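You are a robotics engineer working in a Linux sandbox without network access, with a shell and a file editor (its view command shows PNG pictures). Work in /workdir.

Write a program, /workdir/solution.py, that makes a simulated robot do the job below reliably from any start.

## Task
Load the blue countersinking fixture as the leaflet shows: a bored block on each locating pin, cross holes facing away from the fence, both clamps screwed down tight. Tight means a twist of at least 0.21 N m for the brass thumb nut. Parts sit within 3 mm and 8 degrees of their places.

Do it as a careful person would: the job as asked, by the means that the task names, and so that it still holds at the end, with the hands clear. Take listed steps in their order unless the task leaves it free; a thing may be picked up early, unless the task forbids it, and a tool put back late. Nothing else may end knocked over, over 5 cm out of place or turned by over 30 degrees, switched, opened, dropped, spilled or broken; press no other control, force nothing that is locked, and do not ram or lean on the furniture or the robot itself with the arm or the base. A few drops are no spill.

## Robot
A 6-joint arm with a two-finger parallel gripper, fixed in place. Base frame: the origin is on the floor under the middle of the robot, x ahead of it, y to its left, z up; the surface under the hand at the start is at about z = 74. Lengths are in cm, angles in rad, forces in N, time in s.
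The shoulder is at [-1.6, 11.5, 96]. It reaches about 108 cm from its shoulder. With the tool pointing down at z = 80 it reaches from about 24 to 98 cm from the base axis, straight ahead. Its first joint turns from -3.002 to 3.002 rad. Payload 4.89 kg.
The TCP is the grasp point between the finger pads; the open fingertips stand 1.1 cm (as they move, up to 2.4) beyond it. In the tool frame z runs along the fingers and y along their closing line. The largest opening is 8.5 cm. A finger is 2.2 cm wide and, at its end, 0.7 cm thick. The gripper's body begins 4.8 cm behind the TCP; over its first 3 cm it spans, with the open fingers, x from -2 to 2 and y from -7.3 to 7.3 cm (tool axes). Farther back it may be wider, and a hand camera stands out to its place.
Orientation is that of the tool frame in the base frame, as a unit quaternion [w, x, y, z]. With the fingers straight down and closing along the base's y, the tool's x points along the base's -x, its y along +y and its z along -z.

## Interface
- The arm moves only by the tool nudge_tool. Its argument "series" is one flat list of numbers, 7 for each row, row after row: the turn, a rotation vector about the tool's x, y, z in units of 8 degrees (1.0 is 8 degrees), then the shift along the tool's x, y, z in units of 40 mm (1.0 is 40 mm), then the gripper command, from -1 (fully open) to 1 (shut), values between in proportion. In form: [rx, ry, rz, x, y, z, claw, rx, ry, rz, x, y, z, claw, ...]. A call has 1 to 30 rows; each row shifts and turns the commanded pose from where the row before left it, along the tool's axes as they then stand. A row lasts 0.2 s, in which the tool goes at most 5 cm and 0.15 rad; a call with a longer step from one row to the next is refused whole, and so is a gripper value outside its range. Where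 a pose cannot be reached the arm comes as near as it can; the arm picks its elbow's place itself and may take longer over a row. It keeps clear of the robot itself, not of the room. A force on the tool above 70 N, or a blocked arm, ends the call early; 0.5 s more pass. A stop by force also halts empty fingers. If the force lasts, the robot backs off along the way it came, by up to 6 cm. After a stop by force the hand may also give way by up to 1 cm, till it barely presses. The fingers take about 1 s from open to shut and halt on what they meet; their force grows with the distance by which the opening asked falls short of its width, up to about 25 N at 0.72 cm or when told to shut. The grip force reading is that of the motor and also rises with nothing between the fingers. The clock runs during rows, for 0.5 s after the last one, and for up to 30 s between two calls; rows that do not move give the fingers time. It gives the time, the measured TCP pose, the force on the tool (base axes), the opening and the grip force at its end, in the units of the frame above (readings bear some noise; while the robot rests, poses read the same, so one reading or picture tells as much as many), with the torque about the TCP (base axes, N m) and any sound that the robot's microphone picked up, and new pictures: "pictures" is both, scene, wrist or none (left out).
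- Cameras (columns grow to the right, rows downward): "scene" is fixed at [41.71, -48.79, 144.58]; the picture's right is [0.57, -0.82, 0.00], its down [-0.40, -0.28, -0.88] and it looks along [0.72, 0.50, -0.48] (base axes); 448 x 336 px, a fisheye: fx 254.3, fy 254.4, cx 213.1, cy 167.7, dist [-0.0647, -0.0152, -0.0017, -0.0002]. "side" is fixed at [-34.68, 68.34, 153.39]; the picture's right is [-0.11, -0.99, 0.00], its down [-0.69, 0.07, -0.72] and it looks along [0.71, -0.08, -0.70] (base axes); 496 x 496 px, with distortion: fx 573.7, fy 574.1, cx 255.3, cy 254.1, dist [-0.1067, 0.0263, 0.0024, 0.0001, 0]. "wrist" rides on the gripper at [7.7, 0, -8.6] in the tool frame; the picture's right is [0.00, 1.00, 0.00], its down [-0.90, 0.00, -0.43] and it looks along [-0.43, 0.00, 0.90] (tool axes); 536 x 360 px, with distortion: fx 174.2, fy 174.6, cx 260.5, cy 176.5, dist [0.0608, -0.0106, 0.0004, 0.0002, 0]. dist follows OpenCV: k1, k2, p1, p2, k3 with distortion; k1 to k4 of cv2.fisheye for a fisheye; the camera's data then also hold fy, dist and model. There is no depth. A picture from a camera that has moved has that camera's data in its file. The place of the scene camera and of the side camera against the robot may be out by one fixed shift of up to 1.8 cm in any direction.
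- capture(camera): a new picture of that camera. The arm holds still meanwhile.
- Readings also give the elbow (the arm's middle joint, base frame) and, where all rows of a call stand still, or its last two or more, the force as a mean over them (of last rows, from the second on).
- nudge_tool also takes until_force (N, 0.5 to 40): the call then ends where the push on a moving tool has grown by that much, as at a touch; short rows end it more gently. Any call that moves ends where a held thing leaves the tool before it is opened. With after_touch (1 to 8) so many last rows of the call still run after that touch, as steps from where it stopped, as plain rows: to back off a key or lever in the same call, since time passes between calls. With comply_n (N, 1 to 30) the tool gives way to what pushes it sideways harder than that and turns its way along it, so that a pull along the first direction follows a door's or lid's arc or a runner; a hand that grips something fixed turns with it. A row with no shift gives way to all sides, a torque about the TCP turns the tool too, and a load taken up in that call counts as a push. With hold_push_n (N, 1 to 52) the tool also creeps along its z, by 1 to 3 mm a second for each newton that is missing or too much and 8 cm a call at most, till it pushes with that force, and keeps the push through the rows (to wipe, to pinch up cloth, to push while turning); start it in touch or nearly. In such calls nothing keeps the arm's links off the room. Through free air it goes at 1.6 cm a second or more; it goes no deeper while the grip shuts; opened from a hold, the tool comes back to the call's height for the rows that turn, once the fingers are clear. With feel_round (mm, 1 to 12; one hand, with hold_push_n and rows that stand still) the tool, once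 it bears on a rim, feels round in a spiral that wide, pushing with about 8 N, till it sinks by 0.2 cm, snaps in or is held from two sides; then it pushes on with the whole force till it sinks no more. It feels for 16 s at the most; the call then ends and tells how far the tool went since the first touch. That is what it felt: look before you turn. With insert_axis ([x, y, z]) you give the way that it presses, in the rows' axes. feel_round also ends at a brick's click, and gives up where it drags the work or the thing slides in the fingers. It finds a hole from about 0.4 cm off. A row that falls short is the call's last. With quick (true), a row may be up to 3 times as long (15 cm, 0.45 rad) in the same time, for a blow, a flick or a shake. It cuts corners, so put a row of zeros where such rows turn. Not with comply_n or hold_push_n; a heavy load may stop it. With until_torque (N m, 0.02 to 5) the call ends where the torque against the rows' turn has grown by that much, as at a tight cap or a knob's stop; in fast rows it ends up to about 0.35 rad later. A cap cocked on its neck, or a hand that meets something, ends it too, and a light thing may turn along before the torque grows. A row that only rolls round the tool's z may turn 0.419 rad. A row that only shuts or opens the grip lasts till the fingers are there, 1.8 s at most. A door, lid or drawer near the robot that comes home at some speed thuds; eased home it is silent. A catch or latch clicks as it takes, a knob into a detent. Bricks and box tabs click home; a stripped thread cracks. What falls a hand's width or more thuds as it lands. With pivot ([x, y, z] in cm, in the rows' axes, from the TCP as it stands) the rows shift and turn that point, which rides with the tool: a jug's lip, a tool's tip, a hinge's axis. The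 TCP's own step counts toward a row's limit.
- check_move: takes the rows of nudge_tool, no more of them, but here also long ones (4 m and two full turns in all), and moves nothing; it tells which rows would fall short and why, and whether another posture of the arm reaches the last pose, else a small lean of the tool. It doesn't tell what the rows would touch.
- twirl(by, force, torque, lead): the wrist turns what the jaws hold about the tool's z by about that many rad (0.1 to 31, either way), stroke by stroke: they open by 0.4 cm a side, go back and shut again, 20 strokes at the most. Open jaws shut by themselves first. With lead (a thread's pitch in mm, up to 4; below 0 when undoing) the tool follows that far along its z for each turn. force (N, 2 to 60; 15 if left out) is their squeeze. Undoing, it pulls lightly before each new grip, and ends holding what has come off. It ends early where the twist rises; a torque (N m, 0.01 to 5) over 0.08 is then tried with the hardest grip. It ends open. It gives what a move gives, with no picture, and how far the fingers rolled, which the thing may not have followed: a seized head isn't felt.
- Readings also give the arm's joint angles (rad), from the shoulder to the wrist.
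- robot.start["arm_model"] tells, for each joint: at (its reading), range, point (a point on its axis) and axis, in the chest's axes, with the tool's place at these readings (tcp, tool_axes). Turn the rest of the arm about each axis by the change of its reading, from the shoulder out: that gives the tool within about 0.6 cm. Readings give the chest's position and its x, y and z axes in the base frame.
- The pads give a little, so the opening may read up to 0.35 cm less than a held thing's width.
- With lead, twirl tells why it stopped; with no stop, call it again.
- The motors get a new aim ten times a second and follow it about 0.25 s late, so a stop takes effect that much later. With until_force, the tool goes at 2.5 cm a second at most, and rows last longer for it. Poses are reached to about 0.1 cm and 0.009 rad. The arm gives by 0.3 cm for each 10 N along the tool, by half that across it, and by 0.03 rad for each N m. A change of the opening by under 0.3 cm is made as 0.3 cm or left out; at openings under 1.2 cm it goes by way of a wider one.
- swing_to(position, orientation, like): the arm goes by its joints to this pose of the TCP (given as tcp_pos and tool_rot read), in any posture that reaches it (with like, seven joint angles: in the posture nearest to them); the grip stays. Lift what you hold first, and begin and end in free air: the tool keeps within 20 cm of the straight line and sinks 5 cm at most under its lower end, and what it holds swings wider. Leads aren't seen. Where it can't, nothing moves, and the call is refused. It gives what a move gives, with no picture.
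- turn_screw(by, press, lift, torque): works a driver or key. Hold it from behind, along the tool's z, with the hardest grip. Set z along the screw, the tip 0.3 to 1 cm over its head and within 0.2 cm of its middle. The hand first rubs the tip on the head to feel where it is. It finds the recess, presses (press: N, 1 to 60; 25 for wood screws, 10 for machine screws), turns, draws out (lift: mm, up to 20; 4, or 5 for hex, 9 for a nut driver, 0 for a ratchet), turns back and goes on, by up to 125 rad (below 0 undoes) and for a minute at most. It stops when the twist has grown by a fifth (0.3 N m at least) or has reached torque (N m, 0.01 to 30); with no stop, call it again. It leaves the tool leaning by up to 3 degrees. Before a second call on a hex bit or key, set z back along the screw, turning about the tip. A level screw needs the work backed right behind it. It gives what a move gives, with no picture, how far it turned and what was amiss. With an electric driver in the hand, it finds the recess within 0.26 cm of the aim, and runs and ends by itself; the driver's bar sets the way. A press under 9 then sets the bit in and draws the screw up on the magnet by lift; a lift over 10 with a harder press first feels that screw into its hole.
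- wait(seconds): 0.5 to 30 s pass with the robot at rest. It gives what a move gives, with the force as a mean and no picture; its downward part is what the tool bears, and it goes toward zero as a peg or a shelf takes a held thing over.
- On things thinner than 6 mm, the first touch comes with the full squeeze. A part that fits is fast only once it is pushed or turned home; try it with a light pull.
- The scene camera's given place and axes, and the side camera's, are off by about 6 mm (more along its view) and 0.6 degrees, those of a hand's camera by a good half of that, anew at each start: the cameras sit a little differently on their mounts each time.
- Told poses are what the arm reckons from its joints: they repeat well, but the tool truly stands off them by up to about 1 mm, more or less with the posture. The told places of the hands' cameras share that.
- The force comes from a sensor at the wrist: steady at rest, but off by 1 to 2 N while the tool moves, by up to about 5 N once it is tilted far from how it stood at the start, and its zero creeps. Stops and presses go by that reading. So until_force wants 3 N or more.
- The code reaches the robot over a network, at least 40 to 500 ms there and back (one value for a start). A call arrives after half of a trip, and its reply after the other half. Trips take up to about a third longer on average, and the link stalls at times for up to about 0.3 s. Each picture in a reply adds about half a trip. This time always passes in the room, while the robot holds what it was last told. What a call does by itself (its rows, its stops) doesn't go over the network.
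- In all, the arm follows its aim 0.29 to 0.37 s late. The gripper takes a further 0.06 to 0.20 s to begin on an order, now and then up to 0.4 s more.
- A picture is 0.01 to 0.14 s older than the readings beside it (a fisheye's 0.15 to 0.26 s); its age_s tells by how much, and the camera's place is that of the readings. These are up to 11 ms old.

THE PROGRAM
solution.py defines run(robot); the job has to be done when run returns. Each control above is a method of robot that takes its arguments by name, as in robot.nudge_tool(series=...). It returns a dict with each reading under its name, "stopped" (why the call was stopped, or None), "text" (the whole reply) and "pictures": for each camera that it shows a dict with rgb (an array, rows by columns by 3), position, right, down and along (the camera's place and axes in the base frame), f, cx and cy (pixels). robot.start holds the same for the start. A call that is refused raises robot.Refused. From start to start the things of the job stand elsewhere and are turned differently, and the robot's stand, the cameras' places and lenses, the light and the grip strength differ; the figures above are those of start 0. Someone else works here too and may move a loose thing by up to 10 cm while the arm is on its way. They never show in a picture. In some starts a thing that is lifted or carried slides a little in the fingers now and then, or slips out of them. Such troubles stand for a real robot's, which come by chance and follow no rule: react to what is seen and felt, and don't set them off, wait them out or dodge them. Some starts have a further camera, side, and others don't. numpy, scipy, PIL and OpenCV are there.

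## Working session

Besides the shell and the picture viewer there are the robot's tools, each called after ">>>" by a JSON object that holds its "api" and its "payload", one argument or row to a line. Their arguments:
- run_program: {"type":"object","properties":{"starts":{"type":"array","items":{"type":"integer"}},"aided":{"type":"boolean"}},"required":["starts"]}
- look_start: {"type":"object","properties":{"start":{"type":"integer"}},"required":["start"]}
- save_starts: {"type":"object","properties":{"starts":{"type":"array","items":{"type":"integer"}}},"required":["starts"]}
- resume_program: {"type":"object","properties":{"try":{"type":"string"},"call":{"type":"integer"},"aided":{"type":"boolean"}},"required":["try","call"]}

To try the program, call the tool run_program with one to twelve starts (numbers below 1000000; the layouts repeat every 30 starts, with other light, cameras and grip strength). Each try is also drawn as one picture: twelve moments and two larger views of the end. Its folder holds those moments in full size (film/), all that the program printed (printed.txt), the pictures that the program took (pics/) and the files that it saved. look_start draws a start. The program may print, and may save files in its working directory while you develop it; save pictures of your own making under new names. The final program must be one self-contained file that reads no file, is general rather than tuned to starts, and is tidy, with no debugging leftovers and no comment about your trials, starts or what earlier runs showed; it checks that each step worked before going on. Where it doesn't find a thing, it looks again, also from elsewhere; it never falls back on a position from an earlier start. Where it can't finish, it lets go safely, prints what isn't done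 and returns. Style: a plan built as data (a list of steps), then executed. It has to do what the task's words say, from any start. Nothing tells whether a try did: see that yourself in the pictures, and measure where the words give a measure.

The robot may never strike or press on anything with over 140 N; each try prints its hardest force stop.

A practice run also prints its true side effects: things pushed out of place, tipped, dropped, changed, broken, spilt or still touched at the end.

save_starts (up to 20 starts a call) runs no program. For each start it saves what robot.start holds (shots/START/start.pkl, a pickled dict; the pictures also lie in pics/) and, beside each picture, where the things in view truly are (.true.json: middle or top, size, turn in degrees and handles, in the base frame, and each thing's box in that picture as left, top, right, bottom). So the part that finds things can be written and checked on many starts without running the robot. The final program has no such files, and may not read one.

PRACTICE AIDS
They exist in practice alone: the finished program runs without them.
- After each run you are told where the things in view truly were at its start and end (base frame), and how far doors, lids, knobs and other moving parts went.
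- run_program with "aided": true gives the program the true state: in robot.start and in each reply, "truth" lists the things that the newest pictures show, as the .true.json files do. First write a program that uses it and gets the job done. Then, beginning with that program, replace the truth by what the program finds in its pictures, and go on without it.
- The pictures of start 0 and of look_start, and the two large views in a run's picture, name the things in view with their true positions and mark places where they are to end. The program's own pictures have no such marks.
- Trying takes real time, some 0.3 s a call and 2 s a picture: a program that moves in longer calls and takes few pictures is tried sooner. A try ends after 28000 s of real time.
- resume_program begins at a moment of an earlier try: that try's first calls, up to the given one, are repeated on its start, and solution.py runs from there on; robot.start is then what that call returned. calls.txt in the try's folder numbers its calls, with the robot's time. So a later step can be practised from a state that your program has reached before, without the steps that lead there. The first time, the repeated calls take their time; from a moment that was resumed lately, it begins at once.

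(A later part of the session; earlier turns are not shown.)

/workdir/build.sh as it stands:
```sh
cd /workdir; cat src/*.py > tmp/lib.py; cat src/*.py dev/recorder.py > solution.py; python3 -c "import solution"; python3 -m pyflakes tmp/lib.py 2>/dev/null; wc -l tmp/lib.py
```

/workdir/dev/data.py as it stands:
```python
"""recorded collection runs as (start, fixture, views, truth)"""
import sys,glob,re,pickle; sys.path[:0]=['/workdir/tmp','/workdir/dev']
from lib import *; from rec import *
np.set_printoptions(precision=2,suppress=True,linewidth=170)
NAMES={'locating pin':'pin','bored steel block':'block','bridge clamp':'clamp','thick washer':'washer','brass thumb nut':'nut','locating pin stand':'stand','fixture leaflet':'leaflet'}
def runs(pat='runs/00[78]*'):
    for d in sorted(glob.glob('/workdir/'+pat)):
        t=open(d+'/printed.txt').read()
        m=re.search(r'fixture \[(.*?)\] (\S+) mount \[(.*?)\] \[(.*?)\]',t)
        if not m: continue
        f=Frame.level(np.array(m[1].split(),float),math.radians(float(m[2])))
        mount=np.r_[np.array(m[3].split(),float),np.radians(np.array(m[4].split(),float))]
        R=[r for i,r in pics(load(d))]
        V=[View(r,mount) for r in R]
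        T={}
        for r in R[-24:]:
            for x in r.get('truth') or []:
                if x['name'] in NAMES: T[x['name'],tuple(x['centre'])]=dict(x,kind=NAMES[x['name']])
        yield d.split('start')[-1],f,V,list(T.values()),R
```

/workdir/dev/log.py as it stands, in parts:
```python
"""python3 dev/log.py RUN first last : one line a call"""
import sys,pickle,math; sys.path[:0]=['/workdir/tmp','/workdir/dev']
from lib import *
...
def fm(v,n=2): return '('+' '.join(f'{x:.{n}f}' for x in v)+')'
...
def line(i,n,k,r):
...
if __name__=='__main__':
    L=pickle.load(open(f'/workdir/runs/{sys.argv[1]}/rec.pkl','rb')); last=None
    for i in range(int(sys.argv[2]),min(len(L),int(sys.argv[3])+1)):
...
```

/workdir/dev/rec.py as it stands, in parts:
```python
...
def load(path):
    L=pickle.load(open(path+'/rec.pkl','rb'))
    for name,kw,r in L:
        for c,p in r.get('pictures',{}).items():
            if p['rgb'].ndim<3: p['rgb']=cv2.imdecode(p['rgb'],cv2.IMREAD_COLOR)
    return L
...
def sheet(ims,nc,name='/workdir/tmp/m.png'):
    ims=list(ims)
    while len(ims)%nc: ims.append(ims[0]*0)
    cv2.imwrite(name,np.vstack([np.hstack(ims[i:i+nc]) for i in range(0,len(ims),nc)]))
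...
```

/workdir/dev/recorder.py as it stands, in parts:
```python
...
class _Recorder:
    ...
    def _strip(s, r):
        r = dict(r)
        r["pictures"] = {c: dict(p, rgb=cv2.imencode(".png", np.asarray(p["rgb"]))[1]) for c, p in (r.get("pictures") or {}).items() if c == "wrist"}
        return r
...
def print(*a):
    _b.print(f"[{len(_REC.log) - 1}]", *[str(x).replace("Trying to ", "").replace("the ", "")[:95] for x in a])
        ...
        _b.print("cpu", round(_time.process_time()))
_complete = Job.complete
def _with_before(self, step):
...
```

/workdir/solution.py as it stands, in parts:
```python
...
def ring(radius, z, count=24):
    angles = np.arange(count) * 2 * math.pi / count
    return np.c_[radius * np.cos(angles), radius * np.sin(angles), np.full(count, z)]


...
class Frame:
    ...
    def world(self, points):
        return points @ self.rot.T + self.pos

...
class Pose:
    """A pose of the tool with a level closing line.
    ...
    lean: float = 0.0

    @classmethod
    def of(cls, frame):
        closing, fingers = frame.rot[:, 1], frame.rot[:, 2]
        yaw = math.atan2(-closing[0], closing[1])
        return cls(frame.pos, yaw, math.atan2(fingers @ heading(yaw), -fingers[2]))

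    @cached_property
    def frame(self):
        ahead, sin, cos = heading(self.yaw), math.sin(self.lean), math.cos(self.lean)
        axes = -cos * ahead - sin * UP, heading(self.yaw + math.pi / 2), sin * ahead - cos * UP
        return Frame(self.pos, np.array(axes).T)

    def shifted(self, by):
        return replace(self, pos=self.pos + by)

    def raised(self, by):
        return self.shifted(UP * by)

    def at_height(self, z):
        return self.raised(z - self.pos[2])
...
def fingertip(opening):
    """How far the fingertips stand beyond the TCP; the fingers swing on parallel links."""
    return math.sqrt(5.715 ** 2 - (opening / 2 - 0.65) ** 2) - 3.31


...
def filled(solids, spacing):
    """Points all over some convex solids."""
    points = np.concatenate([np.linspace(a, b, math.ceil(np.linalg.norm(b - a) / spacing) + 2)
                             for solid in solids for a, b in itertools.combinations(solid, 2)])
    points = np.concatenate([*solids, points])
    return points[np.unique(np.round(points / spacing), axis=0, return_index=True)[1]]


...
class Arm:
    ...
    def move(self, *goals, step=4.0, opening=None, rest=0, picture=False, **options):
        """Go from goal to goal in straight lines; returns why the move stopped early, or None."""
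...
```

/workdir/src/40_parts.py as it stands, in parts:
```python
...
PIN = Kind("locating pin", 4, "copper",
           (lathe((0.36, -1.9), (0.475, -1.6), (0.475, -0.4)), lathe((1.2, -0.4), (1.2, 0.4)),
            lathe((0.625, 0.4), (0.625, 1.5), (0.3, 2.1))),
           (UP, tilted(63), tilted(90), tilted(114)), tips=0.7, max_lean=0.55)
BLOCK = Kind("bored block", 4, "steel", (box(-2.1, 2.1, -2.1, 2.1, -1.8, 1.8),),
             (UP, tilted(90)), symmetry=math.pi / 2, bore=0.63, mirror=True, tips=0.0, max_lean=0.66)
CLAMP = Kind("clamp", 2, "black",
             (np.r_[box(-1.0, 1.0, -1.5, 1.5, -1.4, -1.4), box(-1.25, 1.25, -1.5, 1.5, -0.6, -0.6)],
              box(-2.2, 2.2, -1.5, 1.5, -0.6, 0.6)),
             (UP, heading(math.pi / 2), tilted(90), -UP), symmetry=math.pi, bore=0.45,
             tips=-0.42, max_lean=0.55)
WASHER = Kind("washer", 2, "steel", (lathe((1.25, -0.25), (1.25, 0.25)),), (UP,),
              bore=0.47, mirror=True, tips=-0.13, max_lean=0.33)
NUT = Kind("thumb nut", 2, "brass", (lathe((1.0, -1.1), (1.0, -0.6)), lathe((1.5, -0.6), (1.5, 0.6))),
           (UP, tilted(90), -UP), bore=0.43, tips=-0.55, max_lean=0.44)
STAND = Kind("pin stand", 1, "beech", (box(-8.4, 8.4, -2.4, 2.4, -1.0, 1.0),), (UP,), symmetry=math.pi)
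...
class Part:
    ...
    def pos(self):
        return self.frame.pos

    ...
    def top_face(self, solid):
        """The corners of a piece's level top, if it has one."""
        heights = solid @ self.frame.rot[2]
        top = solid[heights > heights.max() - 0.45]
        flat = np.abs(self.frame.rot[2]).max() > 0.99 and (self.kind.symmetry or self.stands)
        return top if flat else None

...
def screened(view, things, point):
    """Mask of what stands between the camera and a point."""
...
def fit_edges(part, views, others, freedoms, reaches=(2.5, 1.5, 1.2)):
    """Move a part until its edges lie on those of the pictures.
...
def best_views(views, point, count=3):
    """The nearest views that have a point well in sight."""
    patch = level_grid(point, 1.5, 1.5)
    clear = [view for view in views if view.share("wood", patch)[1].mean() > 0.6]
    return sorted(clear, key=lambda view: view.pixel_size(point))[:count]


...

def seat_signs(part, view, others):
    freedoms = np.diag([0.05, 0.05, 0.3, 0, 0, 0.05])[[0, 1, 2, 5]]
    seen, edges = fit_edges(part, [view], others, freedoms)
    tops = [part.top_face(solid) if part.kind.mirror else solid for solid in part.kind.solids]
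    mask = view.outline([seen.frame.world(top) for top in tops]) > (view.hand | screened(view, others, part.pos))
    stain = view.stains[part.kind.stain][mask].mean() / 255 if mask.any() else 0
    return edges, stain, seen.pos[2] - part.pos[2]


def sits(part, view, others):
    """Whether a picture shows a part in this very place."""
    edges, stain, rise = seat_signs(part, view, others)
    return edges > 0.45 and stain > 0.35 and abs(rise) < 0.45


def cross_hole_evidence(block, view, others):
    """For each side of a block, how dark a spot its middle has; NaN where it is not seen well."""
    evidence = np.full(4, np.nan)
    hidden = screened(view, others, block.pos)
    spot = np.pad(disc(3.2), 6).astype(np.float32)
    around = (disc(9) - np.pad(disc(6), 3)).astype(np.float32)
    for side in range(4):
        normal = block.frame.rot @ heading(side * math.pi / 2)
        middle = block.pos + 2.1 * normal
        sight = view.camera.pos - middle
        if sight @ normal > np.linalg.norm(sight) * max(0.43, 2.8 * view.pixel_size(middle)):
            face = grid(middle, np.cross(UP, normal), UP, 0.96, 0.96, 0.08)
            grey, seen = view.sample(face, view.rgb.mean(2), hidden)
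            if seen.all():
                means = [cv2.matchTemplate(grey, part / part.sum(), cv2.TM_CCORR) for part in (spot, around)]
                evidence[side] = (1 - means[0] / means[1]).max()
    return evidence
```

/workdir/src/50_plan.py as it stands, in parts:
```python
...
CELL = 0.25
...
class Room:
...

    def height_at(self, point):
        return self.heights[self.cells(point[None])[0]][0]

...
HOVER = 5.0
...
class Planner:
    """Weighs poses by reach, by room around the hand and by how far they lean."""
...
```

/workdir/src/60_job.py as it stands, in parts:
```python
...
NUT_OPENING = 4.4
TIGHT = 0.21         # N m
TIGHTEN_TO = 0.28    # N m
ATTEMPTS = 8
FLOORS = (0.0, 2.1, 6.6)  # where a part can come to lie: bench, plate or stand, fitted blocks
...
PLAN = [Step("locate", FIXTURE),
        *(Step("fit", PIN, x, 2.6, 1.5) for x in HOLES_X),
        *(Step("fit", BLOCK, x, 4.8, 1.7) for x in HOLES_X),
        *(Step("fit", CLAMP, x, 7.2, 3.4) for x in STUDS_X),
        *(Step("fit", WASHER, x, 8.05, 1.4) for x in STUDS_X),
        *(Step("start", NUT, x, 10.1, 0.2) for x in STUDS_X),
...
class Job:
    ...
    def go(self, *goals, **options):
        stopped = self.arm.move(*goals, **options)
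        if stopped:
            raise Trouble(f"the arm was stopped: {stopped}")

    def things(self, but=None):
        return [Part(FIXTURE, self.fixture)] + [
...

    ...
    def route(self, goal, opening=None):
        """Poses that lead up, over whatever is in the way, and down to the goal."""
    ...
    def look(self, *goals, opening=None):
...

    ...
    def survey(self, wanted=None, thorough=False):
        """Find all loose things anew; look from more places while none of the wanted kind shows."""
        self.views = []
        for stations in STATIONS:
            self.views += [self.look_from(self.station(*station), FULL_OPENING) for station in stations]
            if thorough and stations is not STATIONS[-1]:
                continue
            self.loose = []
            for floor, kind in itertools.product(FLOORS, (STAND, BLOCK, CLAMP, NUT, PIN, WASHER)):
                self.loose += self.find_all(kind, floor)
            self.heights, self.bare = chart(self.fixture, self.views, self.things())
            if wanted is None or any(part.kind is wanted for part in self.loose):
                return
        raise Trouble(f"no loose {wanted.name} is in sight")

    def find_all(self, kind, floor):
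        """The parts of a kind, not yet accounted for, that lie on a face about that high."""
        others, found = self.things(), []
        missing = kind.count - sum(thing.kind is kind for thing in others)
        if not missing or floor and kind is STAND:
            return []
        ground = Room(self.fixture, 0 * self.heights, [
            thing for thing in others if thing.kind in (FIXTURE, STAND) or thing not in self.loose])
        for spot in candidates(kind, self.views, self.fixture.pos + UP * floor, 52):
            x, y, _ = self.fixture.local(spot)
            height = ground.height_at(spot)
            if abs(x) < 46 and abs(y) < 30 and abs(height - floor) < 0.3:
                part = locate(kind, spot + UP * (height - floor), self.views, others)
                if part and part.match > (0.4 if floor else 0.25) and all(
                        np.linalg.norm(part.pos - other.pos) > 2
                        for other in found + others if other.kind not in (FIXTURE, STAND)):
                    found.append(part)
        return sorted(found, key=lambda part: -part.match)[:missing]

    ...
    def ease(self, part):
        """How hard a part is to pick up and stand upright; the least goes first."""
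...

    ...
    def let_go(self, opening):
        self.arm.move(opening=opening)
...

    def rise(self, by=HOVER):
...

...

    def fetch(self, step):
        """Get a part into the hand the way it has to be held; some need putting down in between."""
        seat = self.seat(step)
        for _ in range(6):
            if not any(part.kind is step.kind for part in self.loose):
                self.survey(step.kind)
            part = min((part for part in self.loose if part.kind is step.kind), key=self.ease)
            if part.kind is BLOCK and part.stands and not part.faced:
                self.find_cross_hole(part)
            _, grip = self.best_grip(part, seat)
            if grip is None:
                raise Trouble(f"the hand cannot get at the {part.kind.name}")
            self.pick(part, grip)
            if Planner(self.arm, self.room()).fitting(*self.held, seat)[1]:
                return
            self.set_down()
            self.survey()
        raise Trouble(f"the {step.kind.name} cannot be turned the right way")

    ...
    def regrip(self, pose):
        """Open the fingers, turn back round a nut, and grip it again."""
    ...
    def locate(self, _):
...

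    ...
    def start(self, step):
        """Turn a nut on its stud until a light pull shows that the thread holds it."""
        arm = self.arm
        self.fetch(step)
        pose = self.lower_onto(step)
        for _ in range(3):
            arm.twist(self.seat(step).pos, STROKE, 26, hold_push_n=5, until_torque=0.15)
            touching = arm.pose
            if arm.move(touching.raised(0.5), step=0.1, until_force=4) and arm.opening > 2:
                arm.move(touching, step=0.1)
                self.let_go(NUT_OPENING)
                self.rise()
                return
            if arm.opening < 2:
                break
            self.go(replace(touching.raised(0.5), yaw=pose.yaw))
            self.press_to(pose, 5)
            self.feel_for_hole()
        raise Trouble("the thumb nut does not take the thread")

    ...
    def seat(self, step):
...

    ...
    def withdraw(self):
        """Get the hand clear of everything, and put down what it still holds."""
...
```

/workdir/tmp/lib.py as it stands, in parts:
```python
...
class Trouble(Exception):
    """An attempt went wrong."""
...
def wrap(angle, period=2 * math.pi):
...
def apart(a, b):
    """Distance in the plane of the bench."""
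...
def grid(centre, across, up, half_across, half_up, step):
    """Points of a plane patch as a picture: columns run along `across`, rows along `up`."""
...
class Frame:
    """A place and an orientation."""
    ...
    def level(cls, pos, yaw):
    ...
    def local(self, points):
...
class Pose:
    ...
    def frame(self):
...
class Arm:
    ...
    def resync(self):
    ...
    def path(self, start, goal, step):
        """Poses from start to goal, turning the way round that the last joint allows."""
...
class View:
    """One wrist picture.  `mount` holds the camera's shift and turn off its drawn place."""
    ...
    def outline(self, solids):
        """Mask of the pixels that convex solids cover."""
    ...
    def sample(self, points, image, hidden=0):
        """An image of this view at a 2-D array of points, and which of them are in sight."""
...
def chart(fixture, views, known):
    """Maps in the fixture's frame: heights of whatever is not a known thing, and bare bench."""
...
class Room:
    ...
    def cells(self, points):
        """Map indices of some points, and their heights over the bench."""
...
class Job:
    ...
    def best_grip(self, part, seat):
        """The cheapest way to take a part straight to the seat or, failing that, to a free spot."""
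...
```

```bash
cd /workdir && python3 - <<'EOF'
def sub(path, old, new):
    s=open(path).read(); assert s.count(old)==1,(path,old[:60],s.count(old)); open(path,'w').write(s.replace(old,new))
J='src/60_job.py'
sub(J,'''            self.loose = []
            for floor, kind in itertools.product(FLOORS, (STAND, BLOCK, CLAMP, NUT, PIN, WASHER)):
                self.loose += self.find_all(kind, floor)
            self.heights, self.bare = chart(self.fixture, self.views, self.things())
''','''            self.take_stock()
''')
sub(J,'''    def find_all(self''','''    def take_stock(self):
        self.loose = []
        for floor, kind in itertools.product(FLOORS, (STAND, BLOCK, CLAMP, NUT, PIN, WASHER)):
            self.loose += self.find_all(kind, floor)
        self.heights, self.bare = chart(self.fixture, self.views, self.things())

    def find_all(self''')
sub(J,'''        for _ in range(3):
            self.regrip(pose)
            slack = arm.reading["torque"][2]
            stopped = arm.twist(centre, 0.9, 30, until_torque=TIGHTEN_TO)
            twist = TIGHTEN_TO if stopped and "torque" in stopped else arm.reading["torque"][2] - slack
            if twist > TIGHT + 0.03:
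                break
        self.let_go(NUT_OPENING)
        self.rise()
        if twist < TIGHT:
            raise Trouble("the thumb nut does not get tight")
''','''        for torque in TIGHT_ENOUGH:
            self.regrip(pose)
            if "torque grew" in (arm.twist(centre, 0.9, 30, until_torque=torque) or ""):
                self.let_go(NUT_OPENING)
                self.rise()
                return
        raise Trouble("the thumb nut does not get tight")
''')
sub(J,'''TIGHT = 0.21         # N m
TIGHTEN_TO = 0.28    # N m
''','''TIGHT_ENOUGH = (0.29, 0.28, 0.26, 0.24)  # N m; the lower ones are for fingers that slip sooner
''')
P='src/40_parts.py'
s=open(P).read(); a=s.index('def seat_signs'); b=s.index('def cross_hole_evidence')
s=s[:a]+'''def sits(part, view, others):
    """Whether a picture shows the edges and the stain of a part in this very place."""
    seen, edges = fit_edges(part, [view], others, np.diag([0.05, 0.05, 0.3, 0, 0, 0.05])[[0, 1, 2, 5]])
    faces = [part.top_face(solid) if part.kind.mirror else solid for solid in part.kind.solids]
    mask = view.outline(map(seen.frame.world, faces)) > (view.hand | screened(view, others, part.pos))
    stain = np.count_nonzero(view.stains[part.kind.stain][mask]) / max(mask.sum(), 1)
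    return edges > 0.4 and edges + stain > 1.0 and abs(seen.pos[2] - part.pos[2]) < 0.45


'''+s[b:]
open(P,'w').write(s)
s=open('dev/recorder.py').read(); open('dev/recorder.py','w').write(s[:s.index('_complete = Job.complete')])
EOF
sh build.sh
cat > dev/state.py <<'EOF'
"""rebuild the Job as it stood after a survey of a recorded try"""
import sys,glob; sys.path[:0]=['/workdir/dev']
from log import *
from rec import *
np.set_printoptions(precision=2,suppress=True,linewidth=170)
class Fake:
    Refused=ValueError
    def __init__(s,start): s.start=start
def surveys(L):
    "index lists of the surveys' pictures"
    out=[]; last=-9
    for i,(n,k,r) in enumerate(L):
        if 'survey' in r.get('_stack',[]) and r['pictures']:
            if not all('survey' in L[j][2].get('_stack',[]) for j in range(max(last,0),i)) or last<0: out.append([])
            out[-1].append(i); last=i
    return out
def job_at(L,idx,stock=True):
    job=Job(Fake(L[0][2])); r=L[idx[-1]][2]
    job.fixture=Frame.level(*r['_fix']); job.mount=r['_mount']; job.arm.reading=r; job.arm.resync()
    names=[str(s) for s in PLAN]; st=r['_step']
    j=names.index(st) if st in names else next((n for n,s in enumerate(names) if s.endswith(st)),0)
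    job.step=PLAN[j]
    for s in PLAN[1:j]: job.fitted[s.kind,s.x]=Part(s.kind,job.seat(s))
    job.views=[View(L[i][2],job.mount) for i in idx]
    T={}
    for i in idx:
        for t in L[i][2].get('truth') or []: T[t['name'],tuple(t['centre'])]=t
    job.truth=list(T.values())
    if stock: job.take_stock()
    return job
def desc(job,p):
    f=job.fixture; ax=f.rot.T@p.frame.rot[:,2]
    return f"{p.kind.name[-5:]}{fm(f.local(p.pos),1)} t{math.degrees(p.frame.tilt):.0f} az{math.degrees(math.atan2(ax[1],ax[0])) if p.frame.tilt>.1 else math.degrees(wrap(p.frame.yaw-f.yaw)):.0f} m{p.match:.2f}"
def topview(job,centre,half=12,px=12,z=0.5,n=3):
    "ortho picture + height map round a point, in the fixture's axes"
    f=job.fixture; pts=grid(np.r_[centre[:2],f.pos[2]+z],f.rot[:,0],-f.rot[:,1],half,half,1/px)
    v=best_views(job.views,centre,1)[0]; im=np.clip(v.sample(pts,v.rgb)[0][:,:,::-1]*1.2,0,255).astype(np.uint8)
    room=job.room(); c,_=room.cells(pts.reshape(-1,3)); h=room.heights[c].reshape(pts.shape[:2])
    hm=cv2.applyColorMap(np.clip(np.sqrt(h)*60,0,255).astype(np.uint8),cv2.COLORMAP_JET)
    return np.vstack([im,hm])
EOF
cat > tmp/hard.py <<'EOF'
import sys; sys.path[:0]=['/workdir/dev']
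from state import *
ims=[]
for run in sys.argv[1:]:
    L=load('/workdir/runs/'+run); job=job_at(L,surveys(L)[-1][:6])
    for p in job.loose:
        if p.kind is job.step.kind:
            print(run,desc(job,p),job.ease(p))
            im=topview(job,p.pos); cv2.putText(im,run[-2:],(5,20),0,0.6,(0,0,255),2); ims.append(im)
sheet(ims,len(ims))
EOF
python3 tmp/hard.py 013_start14 013_start16 013_start18 013_start20 012_start10
```

```text
1489 tmp/lib.py
013_start14 g pin(-6.3 -7.0 1.3) t114 az-11 m0.65 inf
013_start16 g pin(12.3 -5.8 1.3) t114 az124 m0.55 inf
013_start18 g pin(-4.3 -5.2 1.2) t90 az-173 m0.40 inf
013_start20 asher(15.4 2.7 0.2) t0 az89 m0.69 inf
```

View /workdir/tmp/m.png

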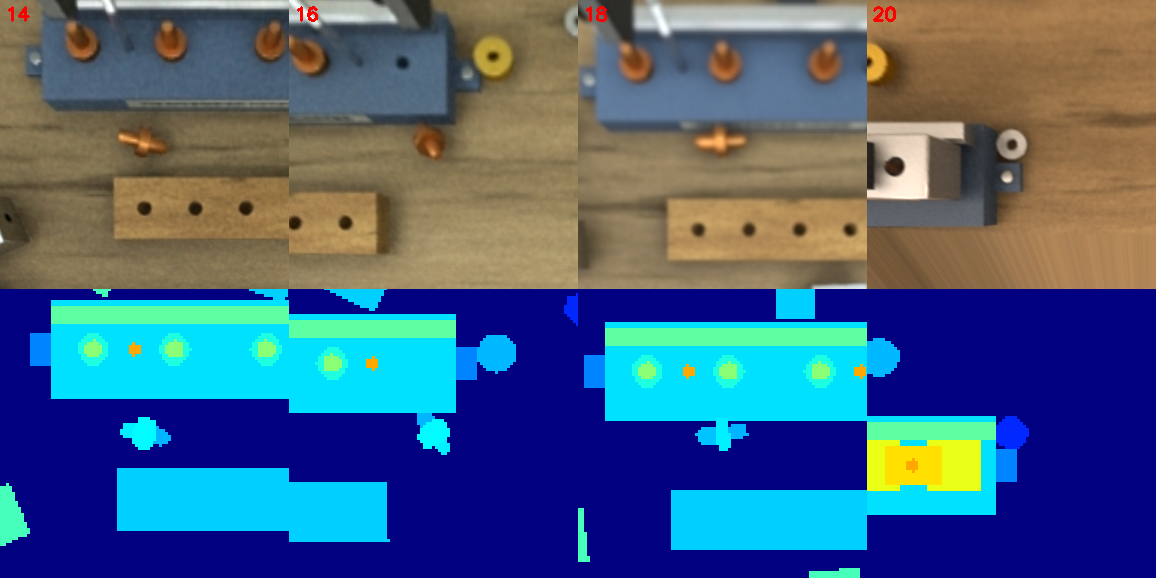

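```bash
cd /workdir && python3 - <<'EOF'
import sys; sys.path[:0]=['/workdir/dev']
from state import *
L=load('runs/013_start14'); last=None
for i,(n,k,r) in enumerate(L[:50]):
    for t in r.get('truth') or []:
        if t['name']=='locating pin' and apart(t['centre'],(24.5,69))<4 and (t['centre'],t['tilt'])!=last:
            last=t['centre'],t['tilt']; print(last,line(i,n,k,r)[:90])
for i in range(9,15): print(line(i,*L[i])[:100])
EOF
cat > tmp/allhard.py <<'EOF'
import sys; sys.path[:0]=['/workdir/dev']
from state import *
import data,time
def jobs():
    for s,f,V,T,R in data.runs():
        L=load(glob.glob(f'/workdir/runs/00[78]_start{s}')[-1]); job=Job(Fake(L[0][2])); job.fixture=f; job.views=V[-24:-18]; job.truth=T; job.take_stock(); yield s,job
    for d in sorted(glob.glob('/workdir/runs/01[23]_*')):
        L=load(d); yield d.split('start')[-1],job_at(L,surveys(L)[0][:6])
if __name__=='__main__':
    J={}
    for s,job in jobs():
        for v in job.views: v.rgb=v.rgb.astype(np.uint8); v.stains={'wood':v.stains['wood']}
        J[int(s)]=job
    pickle.dump(J,open('/workdir/tmp/jobs.pkl','wb'))
EOF
time python3 tmp/allhard.py; ls -la tmp/jobs.pkl
```

```text
([24.9, 68.0, 76.0], 0) 0 0s  (49.76 21.95 105.36) y0 l0 w8.51 F(0 0 0) Tz0.00 P  
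([23.3, 70.3, 75.2], 115) 11 32s _with_before.locate.calibrate (0.02 -1.48 6.08) y90 l0 w0.00 F(0 -0 -0) Tz0.02  
9 25s _with_before.locate.calibrate (3.07 -2.95 16.01) y0 l0 w8.51 F(-0 0 -1) Tz0.01 P  
10 28s _with_before.locate.calibrate (0.02 -1.51 14.59) y90 l0 w0.00 F(-0 -0 -1) Tz0.01  
11 32s _with_before.locate.calibrate (0.02 -1.48 6.08) y90 l0 w0.00 F(0 -0 -0) Tz0.02  
12 36s _with_before.locate.calibrate (0.00 -1.48 4.62) y90 l0 w0.00 F(0 0 0) Tz0.02 row 17: FORCE 
13 38s _with_before.locate.calibrate (0.04 -1.48 14.54) y90 l0 w0.00 F(-0 0 -0) Tz0.01  
14 40s _with_before.locate.survey (0.06 -7.93 19.45) y90 l-0 w8.51 F(0 -0 -1) Tz0.02 P  
-rw-r--r-- 1 agent agent 232045746 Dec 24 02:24 tmp/jobs.pkl
real	5m5.772s
user	4m56.560s
sys	0m2.017s
```

```bash
cd /workdir && cat > tmp/allhard2.py <<'EOF'
import sys; sys.path[:0]=['/workdir/dev']
from state import *
J=pickle.load(open('/workdir/tmp/jobs.pkl','rb')); ims=[]
for s in sorted(J):
    job=J[s]; job.arm.reading=job.arm.robot.start; out=[]; n=len(job.loose)
    for st in PLAN[1:-2]:
        P=[p for p in job.loose if p.kind is st.kind]
        if not P: out.append('none '+st.kind.name); continue
        p=min(P,key=job.ease); p.faced=True
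        c,g=job.best_grip(p,job.seat(st))
        if c>3.4 and not(p.kind is BLOCK and c<1e3): out.append(f'{desc(job,p)} c{c:.1f}')
        if c==math.inf:
            im=topview(job,p.pos,8,12); cv2.putText(im,str(s),(5,20),0,0.6,(0,0,255),2); ims.append(im)
        job.loose.remove(p); job.fitted[st.kind,st.x]=Part(st.kind,job.seat(st))
    print(s,n,' | '.join(out))
sheet(ims,min(len(ims),8))
EOF
time python3 tmp/allhard2.py
```

```text
0 15 none locating pin | none locating pin | none locating pin | none locating pin | none bored block | none bored block | none bored block | none bored block | none clamp | none clamp | none washer | none washer | none thumb nut | none thumb nut
1 15 none locating pin | none locating pin | none locating pin | none locating pin | none bored block | none bored block | none bored block | none bored block | none clamp | none clamp | none washer | none washer | none thumb nut | none thumb nut
2 15 none locating pin | none locating pin | none locating pin | none locating pin | none bored block | none bored block | none bored block | none bored block | none clamp | none clamp | none washer | none washer | none thumb nut | none thumb nut
3 15 none locating pin | none locating pin | none locating pin | none locating pin | none bored block | none bored block | none bored block | none bored block | none clamp | none clamp | none washer | none washer | none thumb nut | none thumb nut
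4 15 none locating pin | none locating pin | none locating pin | none locating pin | none bored block | none bored block | none bored block | none bored block | none clamp | none clamp | none washer | none washer | none thumb nut | none thumb nut
5 15 none locating pin | none locating pin | none locating pin | none locating pin | none bored block | none bored block | none bored block | none bored block | none clamp | none clamp | none washer | none washer | none thumb nut | none thumb nut
6 15 none locating pin | none locating pin | none locating pin | none locating pin | none bored block | none bored block | none bored block | none bored block | none clamp | none clamp | none washer | none washer | none thumb nut | none thumb nut
7 15 none locating pin | none locating pin | none locating pin | none locating pin | none bored block | none bored block | none bored block | none bored block | none clamp | none clamp | none washer | none washer | none thumb nut | none thumb nut
8 15 none locating pin | none locating pin | none locating pin | none locating pin | none bored block | none bored block | none bored block | none bored block | none clamp | none clamp | none washer | none washer | none thumb nut | none thumb nut
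9 15 none locating pin | none locating pin | none locating pin | none locating pin | none bored block | none bored block | none bored block | none bored block | none clamp | none clamp | none washer | none washer | none thumb nut | none thumb nut
10 15 none locating pin | none locating pin | none locating pin | none locating pin | none bored block | none bored block | none bored block | none bored block | none clamp | none clamp | none washer | none washer | none thumb nut | none thumb nut
11 15 none locating pin | none locating pin | none locating pin | none locating pin | none bored block | none bored block | none bored block | none bored block | none clamp | none clamp | none washer | none washer | none thumb nut | none thumb nut
12 15 none locating pin | none locating pin | none locating pin | none locating pin | none bored block | none bored block | none bored block | none bored block | none clamp | none clamp | none washer | none washer | none thumb nut | none thumb nut
13 15 none locating pin | none locating pin | none locating pin | none locating pin | none bored block | none bored block | none bored block | none bored block | none clamp | none clamp | none washer | none washer | none thumb nut | none thumb nut
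14 15 none locating pin | none locating pin | none locating pin | none locating pin | none bored block | none bored block | none bored block | none bored block | none clamp | none clamp | none washer | none washer | none thumb nut | none thumb nut
15 15 none locating pin | none locating pin | none locating pin | none locating pin | none bored block | none bored block | none bored block | none bored block | none clamp | none clamp | none washer | none washer | none thumb nut | none thumb nut
16 15 none locating pin | none locating pin | none locating pin | none locating pin | none bored block | none bored block | none bored block | none bored block | none clamp | none clamp | none washer | none washer | none thumb nut | none thumb nut
17 15 none locating pin | none locating pin | none locating pin | none locating pin | none bored block | none bored block | none bored block | none bored block | none clamp | none clamp | none washer | none washer | none thumb nut | none thumb nut
18 15 none locating pin | none locating pin | none locating pin | none locating pin | none bored block | none bored block | none bored block | none bored block | none clamp | none clamp | none washer | none washer | none thumb nut | none thumb nut
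19 15 none locating pin | none locating pin | none locating pin | none locating pin | none bored block | none bored block | none bored block | none bored block | none clamp | none clamp | none washer | none washer | none thumb nut | none thumb nut
20 15 none locating pin | none locating pin | none locating pin | none locating pin | none bored block | none bored block | none bored block | none bored block | none clamp | none clamp | none washer | none washer | none thumb nut | none thumb nut
21 15 none locating pin | none locating pin | none locating pin | none locating pin | none bored block | none bored block | none bored block | none bored block | none clamp | none clamp | none washer | none washer | none thumb nut | none thumb nut
22 15 none locating pin | none locating pin | none locating pin | none locating pin | none bored block | none bored block | none bored block | none bored block | none clamp | none clamp | none washer | none washer | none thumb nut | none thumb nut
23 15 none locating pin | none locating pin | none locating pin | none locating pin | none bored block | none bored block | none bored block | none bored block | none clamp | none clamp | none washer | none washer | none thumb nut | none thumb nut
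24 15 none locating pin | none locating pin | none locating pin | none locating pin | none bored block | none bored block | none bored block | none bored block | none clamp | none clamp | none washer | none washer | none thumb nut | none thumb nut
25 15 none locating pin | none locating pin | none locating pin | none locating pin | none bored block | none bored block | none bored block | none bored block | none clamp | none clamp | none washer | none washer | none thumb nut | none thumb nut
26 15 none locating pin | none locating pin | none locating pin | none locating pin | none bored block | none bored block | none bored block | none bored block | none clamp | none clamp | none washer | none washer | none thumb nut | none thumb nut
27 15 none locating pin | none locating pin | none locating pin | none locating pin | none bored block | none bored block | none bored block | none bored block | none clamp | none clamp | none washer | none washer | none thumb nut | none thumb nut
28 15 none locating pin | none locating pin | none locating pin | none locating pin | none bored block | none bored block | none bored block | none bored block | none clamp | none clamp | none washer | none washer | none thumb nut | none thumb nut
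29 15 none locating pin | none locating pin | none locating pin | none locating pin | none bored block | none bored block | none bored block | none bored block | none clamp | none clamp | none washer | none washer | none thumb nut | none thumb nutTraceback (most recent call last):
  File "/workdir/tmp/allhard2.py", line 16, in <module>
    sheet(ims,min(len(ims),8))
    ~~~~~^^^^^^^^^^^^^^^^^^^^^
  File "/workdir/dev/rec.py", line 12, in sheet
    while len(ims)%nc: ims.append(ims[0]*0)
          ~~~~~~~~^~~
ZeroDivisionError: integer modulo by zero

real	0m0.660s
user	0m0.685s
sys	0m0.144s
```

View /workdir/tmp/m.png

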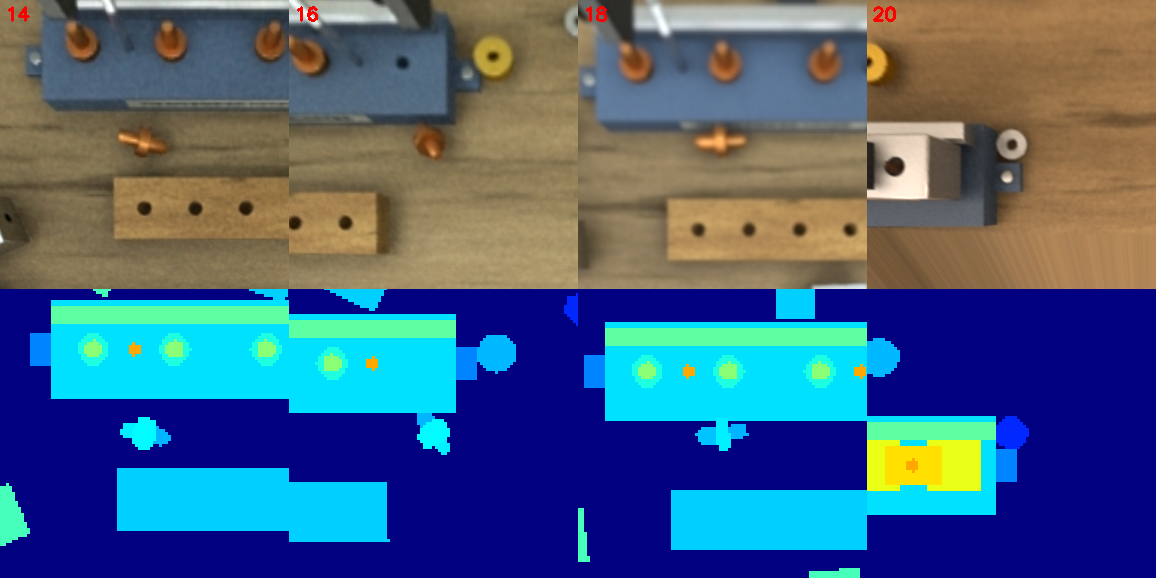

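```bash
cd /workdir && cat >> dev/state.py <<'EOF'
def all_jobs():
    J=pickle.load(open('/workdir/tmp/jobs.pkl','rb')); K={k.name:k for k in (PIN,BLOCK,CLAMP,WASHER,NUT,STAND)}
    for job in J.values():
        job.arm.reading=job.arm.robot.start; job.fitted={}
        for p in job.loose: p.kind=K[p.kind.name]
    return J
EOF
sed -i "s#^J=pickle.load.*; ims=\[\]#J=all_jobs(); ims=[]#; s#    print(s,n,' | '.join(out))#    if out: print(s,n,' | '.join(out))#" tmp/allhard2.py; time python3 tmp/allhard2.py
```

```text
0 15 g pin(-3.5 9.2 1.3) t114 az92 m0.47 c16.4
2 15 clamp(10.8 -6.4 1.4) t0 az156 m0.55 cinf
3 15 g pin(-17.4 5.4 1.3) t114 az158 m0.62 c19.5 | b nut(12.6 5.5 1.1) t0 az48 m0.76 c12.1
4 15 clamp(5.0 7.5 1.4) t0 az146 m0.61 c3.8
5 15 asher(11.2 5.4 0.2) t0 az91 m0.84 cinf | b nut(21.3 20.0 1.1) t0 az90 m0.72 cinf
8 15 g pin(-7.6 6.4 1.3) t114 az99 m0.56 c19.4
9 15 clamp(2.7 6.1 1.4) t0 az-170 m0.60 c3.6
11 15 asher(-8.2 5.3 0.2) t0 az45 m0.77 cinf
12 15 clamp(-4.8 6.8 1.4) t0 az55 m0.63 cinf
14 15 g pin(-6.3 -7.0 1.3) t114 az-11 m0.63 cinf
16 15 clamp(5.9 6.7 1.4) t0 az154 m0.62 cinf
18 15 clamp(16.4 -3.4 1.4) t0 az96 m0.57 c4.2
19 15 g pin(-15.7 -3.7 1.3) t114 az79 m0.56 cinf
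20 15 asher(15.4 2.7 0.2) t0 az89 m0.74 cinf
24 15 g pin(8.7 8.5 1.2) t90 az88 m0.59 c15.6
26 15 g pin(-8.4 -8.5 1.3) t114 az-111 m0.52 cinf | b nut(15.7 3.5 1.1) t0 az45 m0.74 c12.6
27 15 g pin(19.8 -1.1 1.3) t114 az-1 m0.57 c16.5
29 15 g pin(4.8 -6.0 1.3) t114 az91 m0.62 c17.2
real	4m9.657s
user	4m8.917s
sys	0m0.417s
```

View /workdir/tmp/m.png

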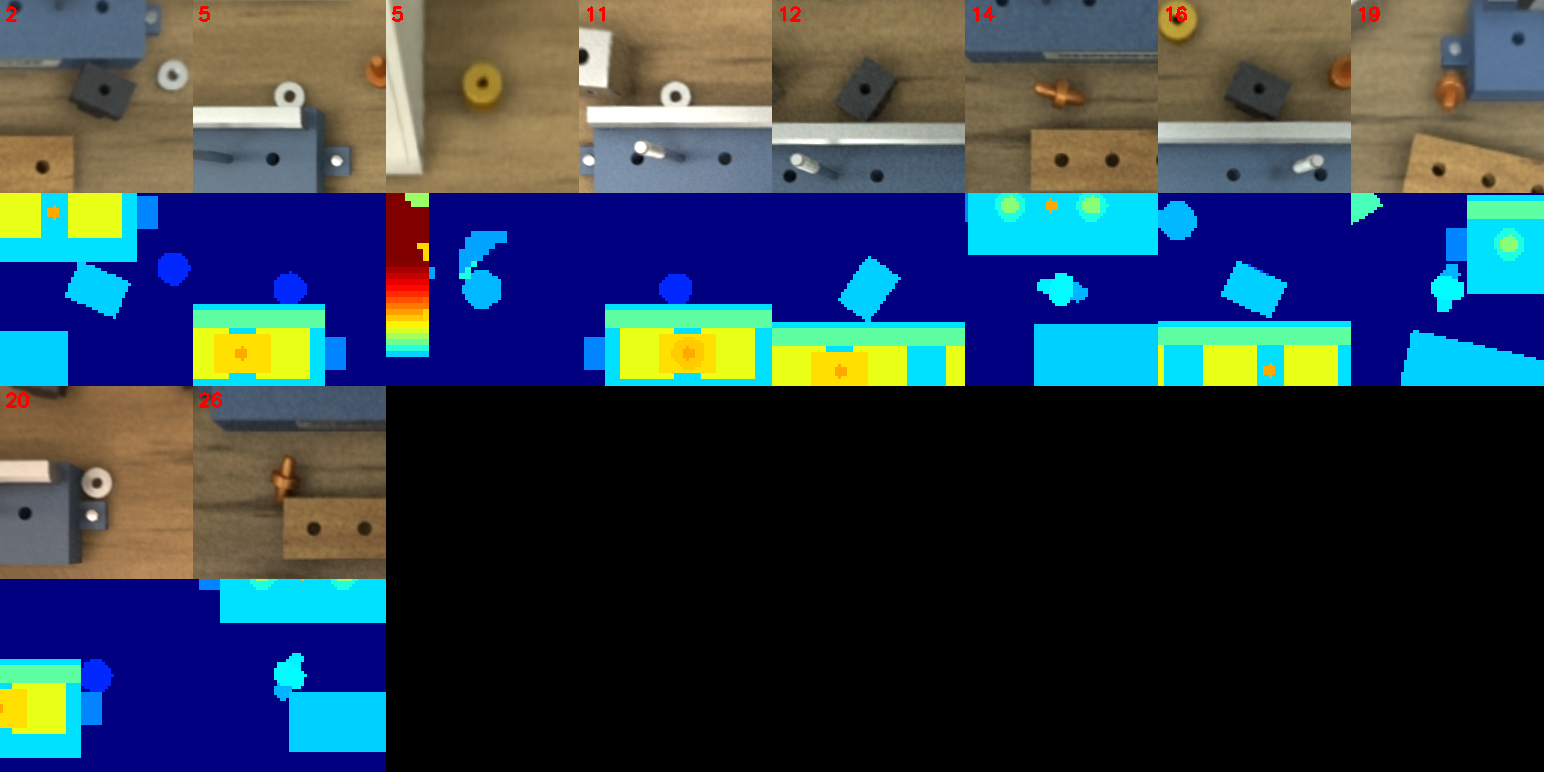

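```bash
cd /workdir && python3 - <<'EOF'
def sub(path, old, new):
    s=open(path).read(); assert s.count(old)==1,(path,old[:60],s.count(old)); open(path,'w').write(s.replace(old,new))
R='src/50_plan.py'
sub(R,'''    def height_at(self, point):''','''    @cached_property
    def space(self):
        """How far each cell is from anything that stands on the bench."""
        return cv2.distanceTransform((self.heights == 0).astype(np.uint8), cv2.DIST_L2, 5) * CELL

    def height_at(self, point):''')
s=open(R).read()
s+='''
    def sliding(self, part):
        """How shut fingertips can press on a hemmed-in part and slide it clear, as (pose, shift)."""
        room, points = self.room, part.frame.world(filled(part.kind.solids, 0.4))
        top = points[points[:, 2] > points[:, 2].max() - 0.1].mean(0)
        ways = []
        for way in ring(1.0, 0.0, 16):
            gaps = [room.space[room.cells(points + way * by)[0]] for by in np.arange(0, 4.1, 0.5)]
            if all((gap == 0).sum() <= (gaps[0] == 0).sum() for gap in gaps):
                ways += [(min(gap.min(), 2.5) - 0.1 * index, way * 0.5 * index)
                         for index, gap in enumerate(gaps) if index > 2]
        options = []
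        for gain, shift in sorted(ways, key=lambda way: -way[0])[:5]:
            for yaw, lean, aside in itertools.product(np.arange(12) * math.pi / 6, (0, 0.25), (0, 0.4, 0.8)):
                pose = Pose(np.zeros(3), yaw, lean)
                edge = np.array([1.1 * (lean > 0), 0, fingertip(0)])
                pose = pose.shifted(top + shift * aside / np.linalg.norm(shift) - pose.frame.world(edge))
                cost = max(self.cost(pose.shifted(shift * share), 0) for share in (0, 0.5, 1))
                options.append((cost + 2 * aside - 3 * gain, (pose, shift)))
        return min([(math.inf, None)] + options, key=lambda option: option[0])[1]
'''
open(R,'w').write(s)
J='src/60_job.py'
sub(J,'''    def fetch(self, step):''','''    def slide_clear(self, part, push=8):
        """Press on a part that the fingers cannot get round, and slide it into the open."""
        plan = Planner(self.arm, self.room(but=part)).sliding(part)
        if plan is None:
            raise Trouble(f"the hand cannot get at the {part.kind.name}")
        pose, shift = plan
        self.go(*self.route(pose.raised(HOVER), 0), opening=0)
        self.go(pose.raised(0.8), step=0.5, until_force=5)
        if self.arm.move(pose.raised(-0.4), step=0.1, until_force=4):
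            self.arm.move(self.arm.pose.shifted(shift), step=0.25, hold_push_n=push)
        self.rise()

    def fetch(self, step):''')
EOF
cat > dev/x4.py <<'EOF'
def _run(robot):
    job=Job(robot); job.locate(None)
    def gap(p):
        room=job.room(but=p); return room.space[room.cells(np.concatenate(p.solids))[0]].min()
    for kind in (PIN,CLAMP,WASHER,NUT,BLOCK):
        P=[p for p in job.loose if p.kind is kind and (kind is not PIN or not p.stands)]
        if not P: continue
        p=min(P,key=gap)
        if gap(p)>1.3: continue
        def where(): 
            t=min((t for t in job.arm.reading['truth'] if t['name'][-3:]==kind.name[-3:]),key=lambda t:apart(t['centre'],p.pos)); return np.round(job.fixture.local(np.array(t['centre'])),1),t['tilt']
        try:
            plan=Planner(job.arm,job.room(but=p)).sliding(p)
            job.slide_clear(p); job.look(job.arm.pose.raised(2))
            print(kind.name[-5:],np.round(job.fixture.local(p.pos),1),'by',np.round(plan[1]@job.fixture.rot,1)[:2],'->',*where())
        except Trouble as e: print(kind.name,e); job.withdraw()
EOF
sh build.sh; cat dev/x4.py >> solution.py
```

```text
1526 tmp/lib.py
```

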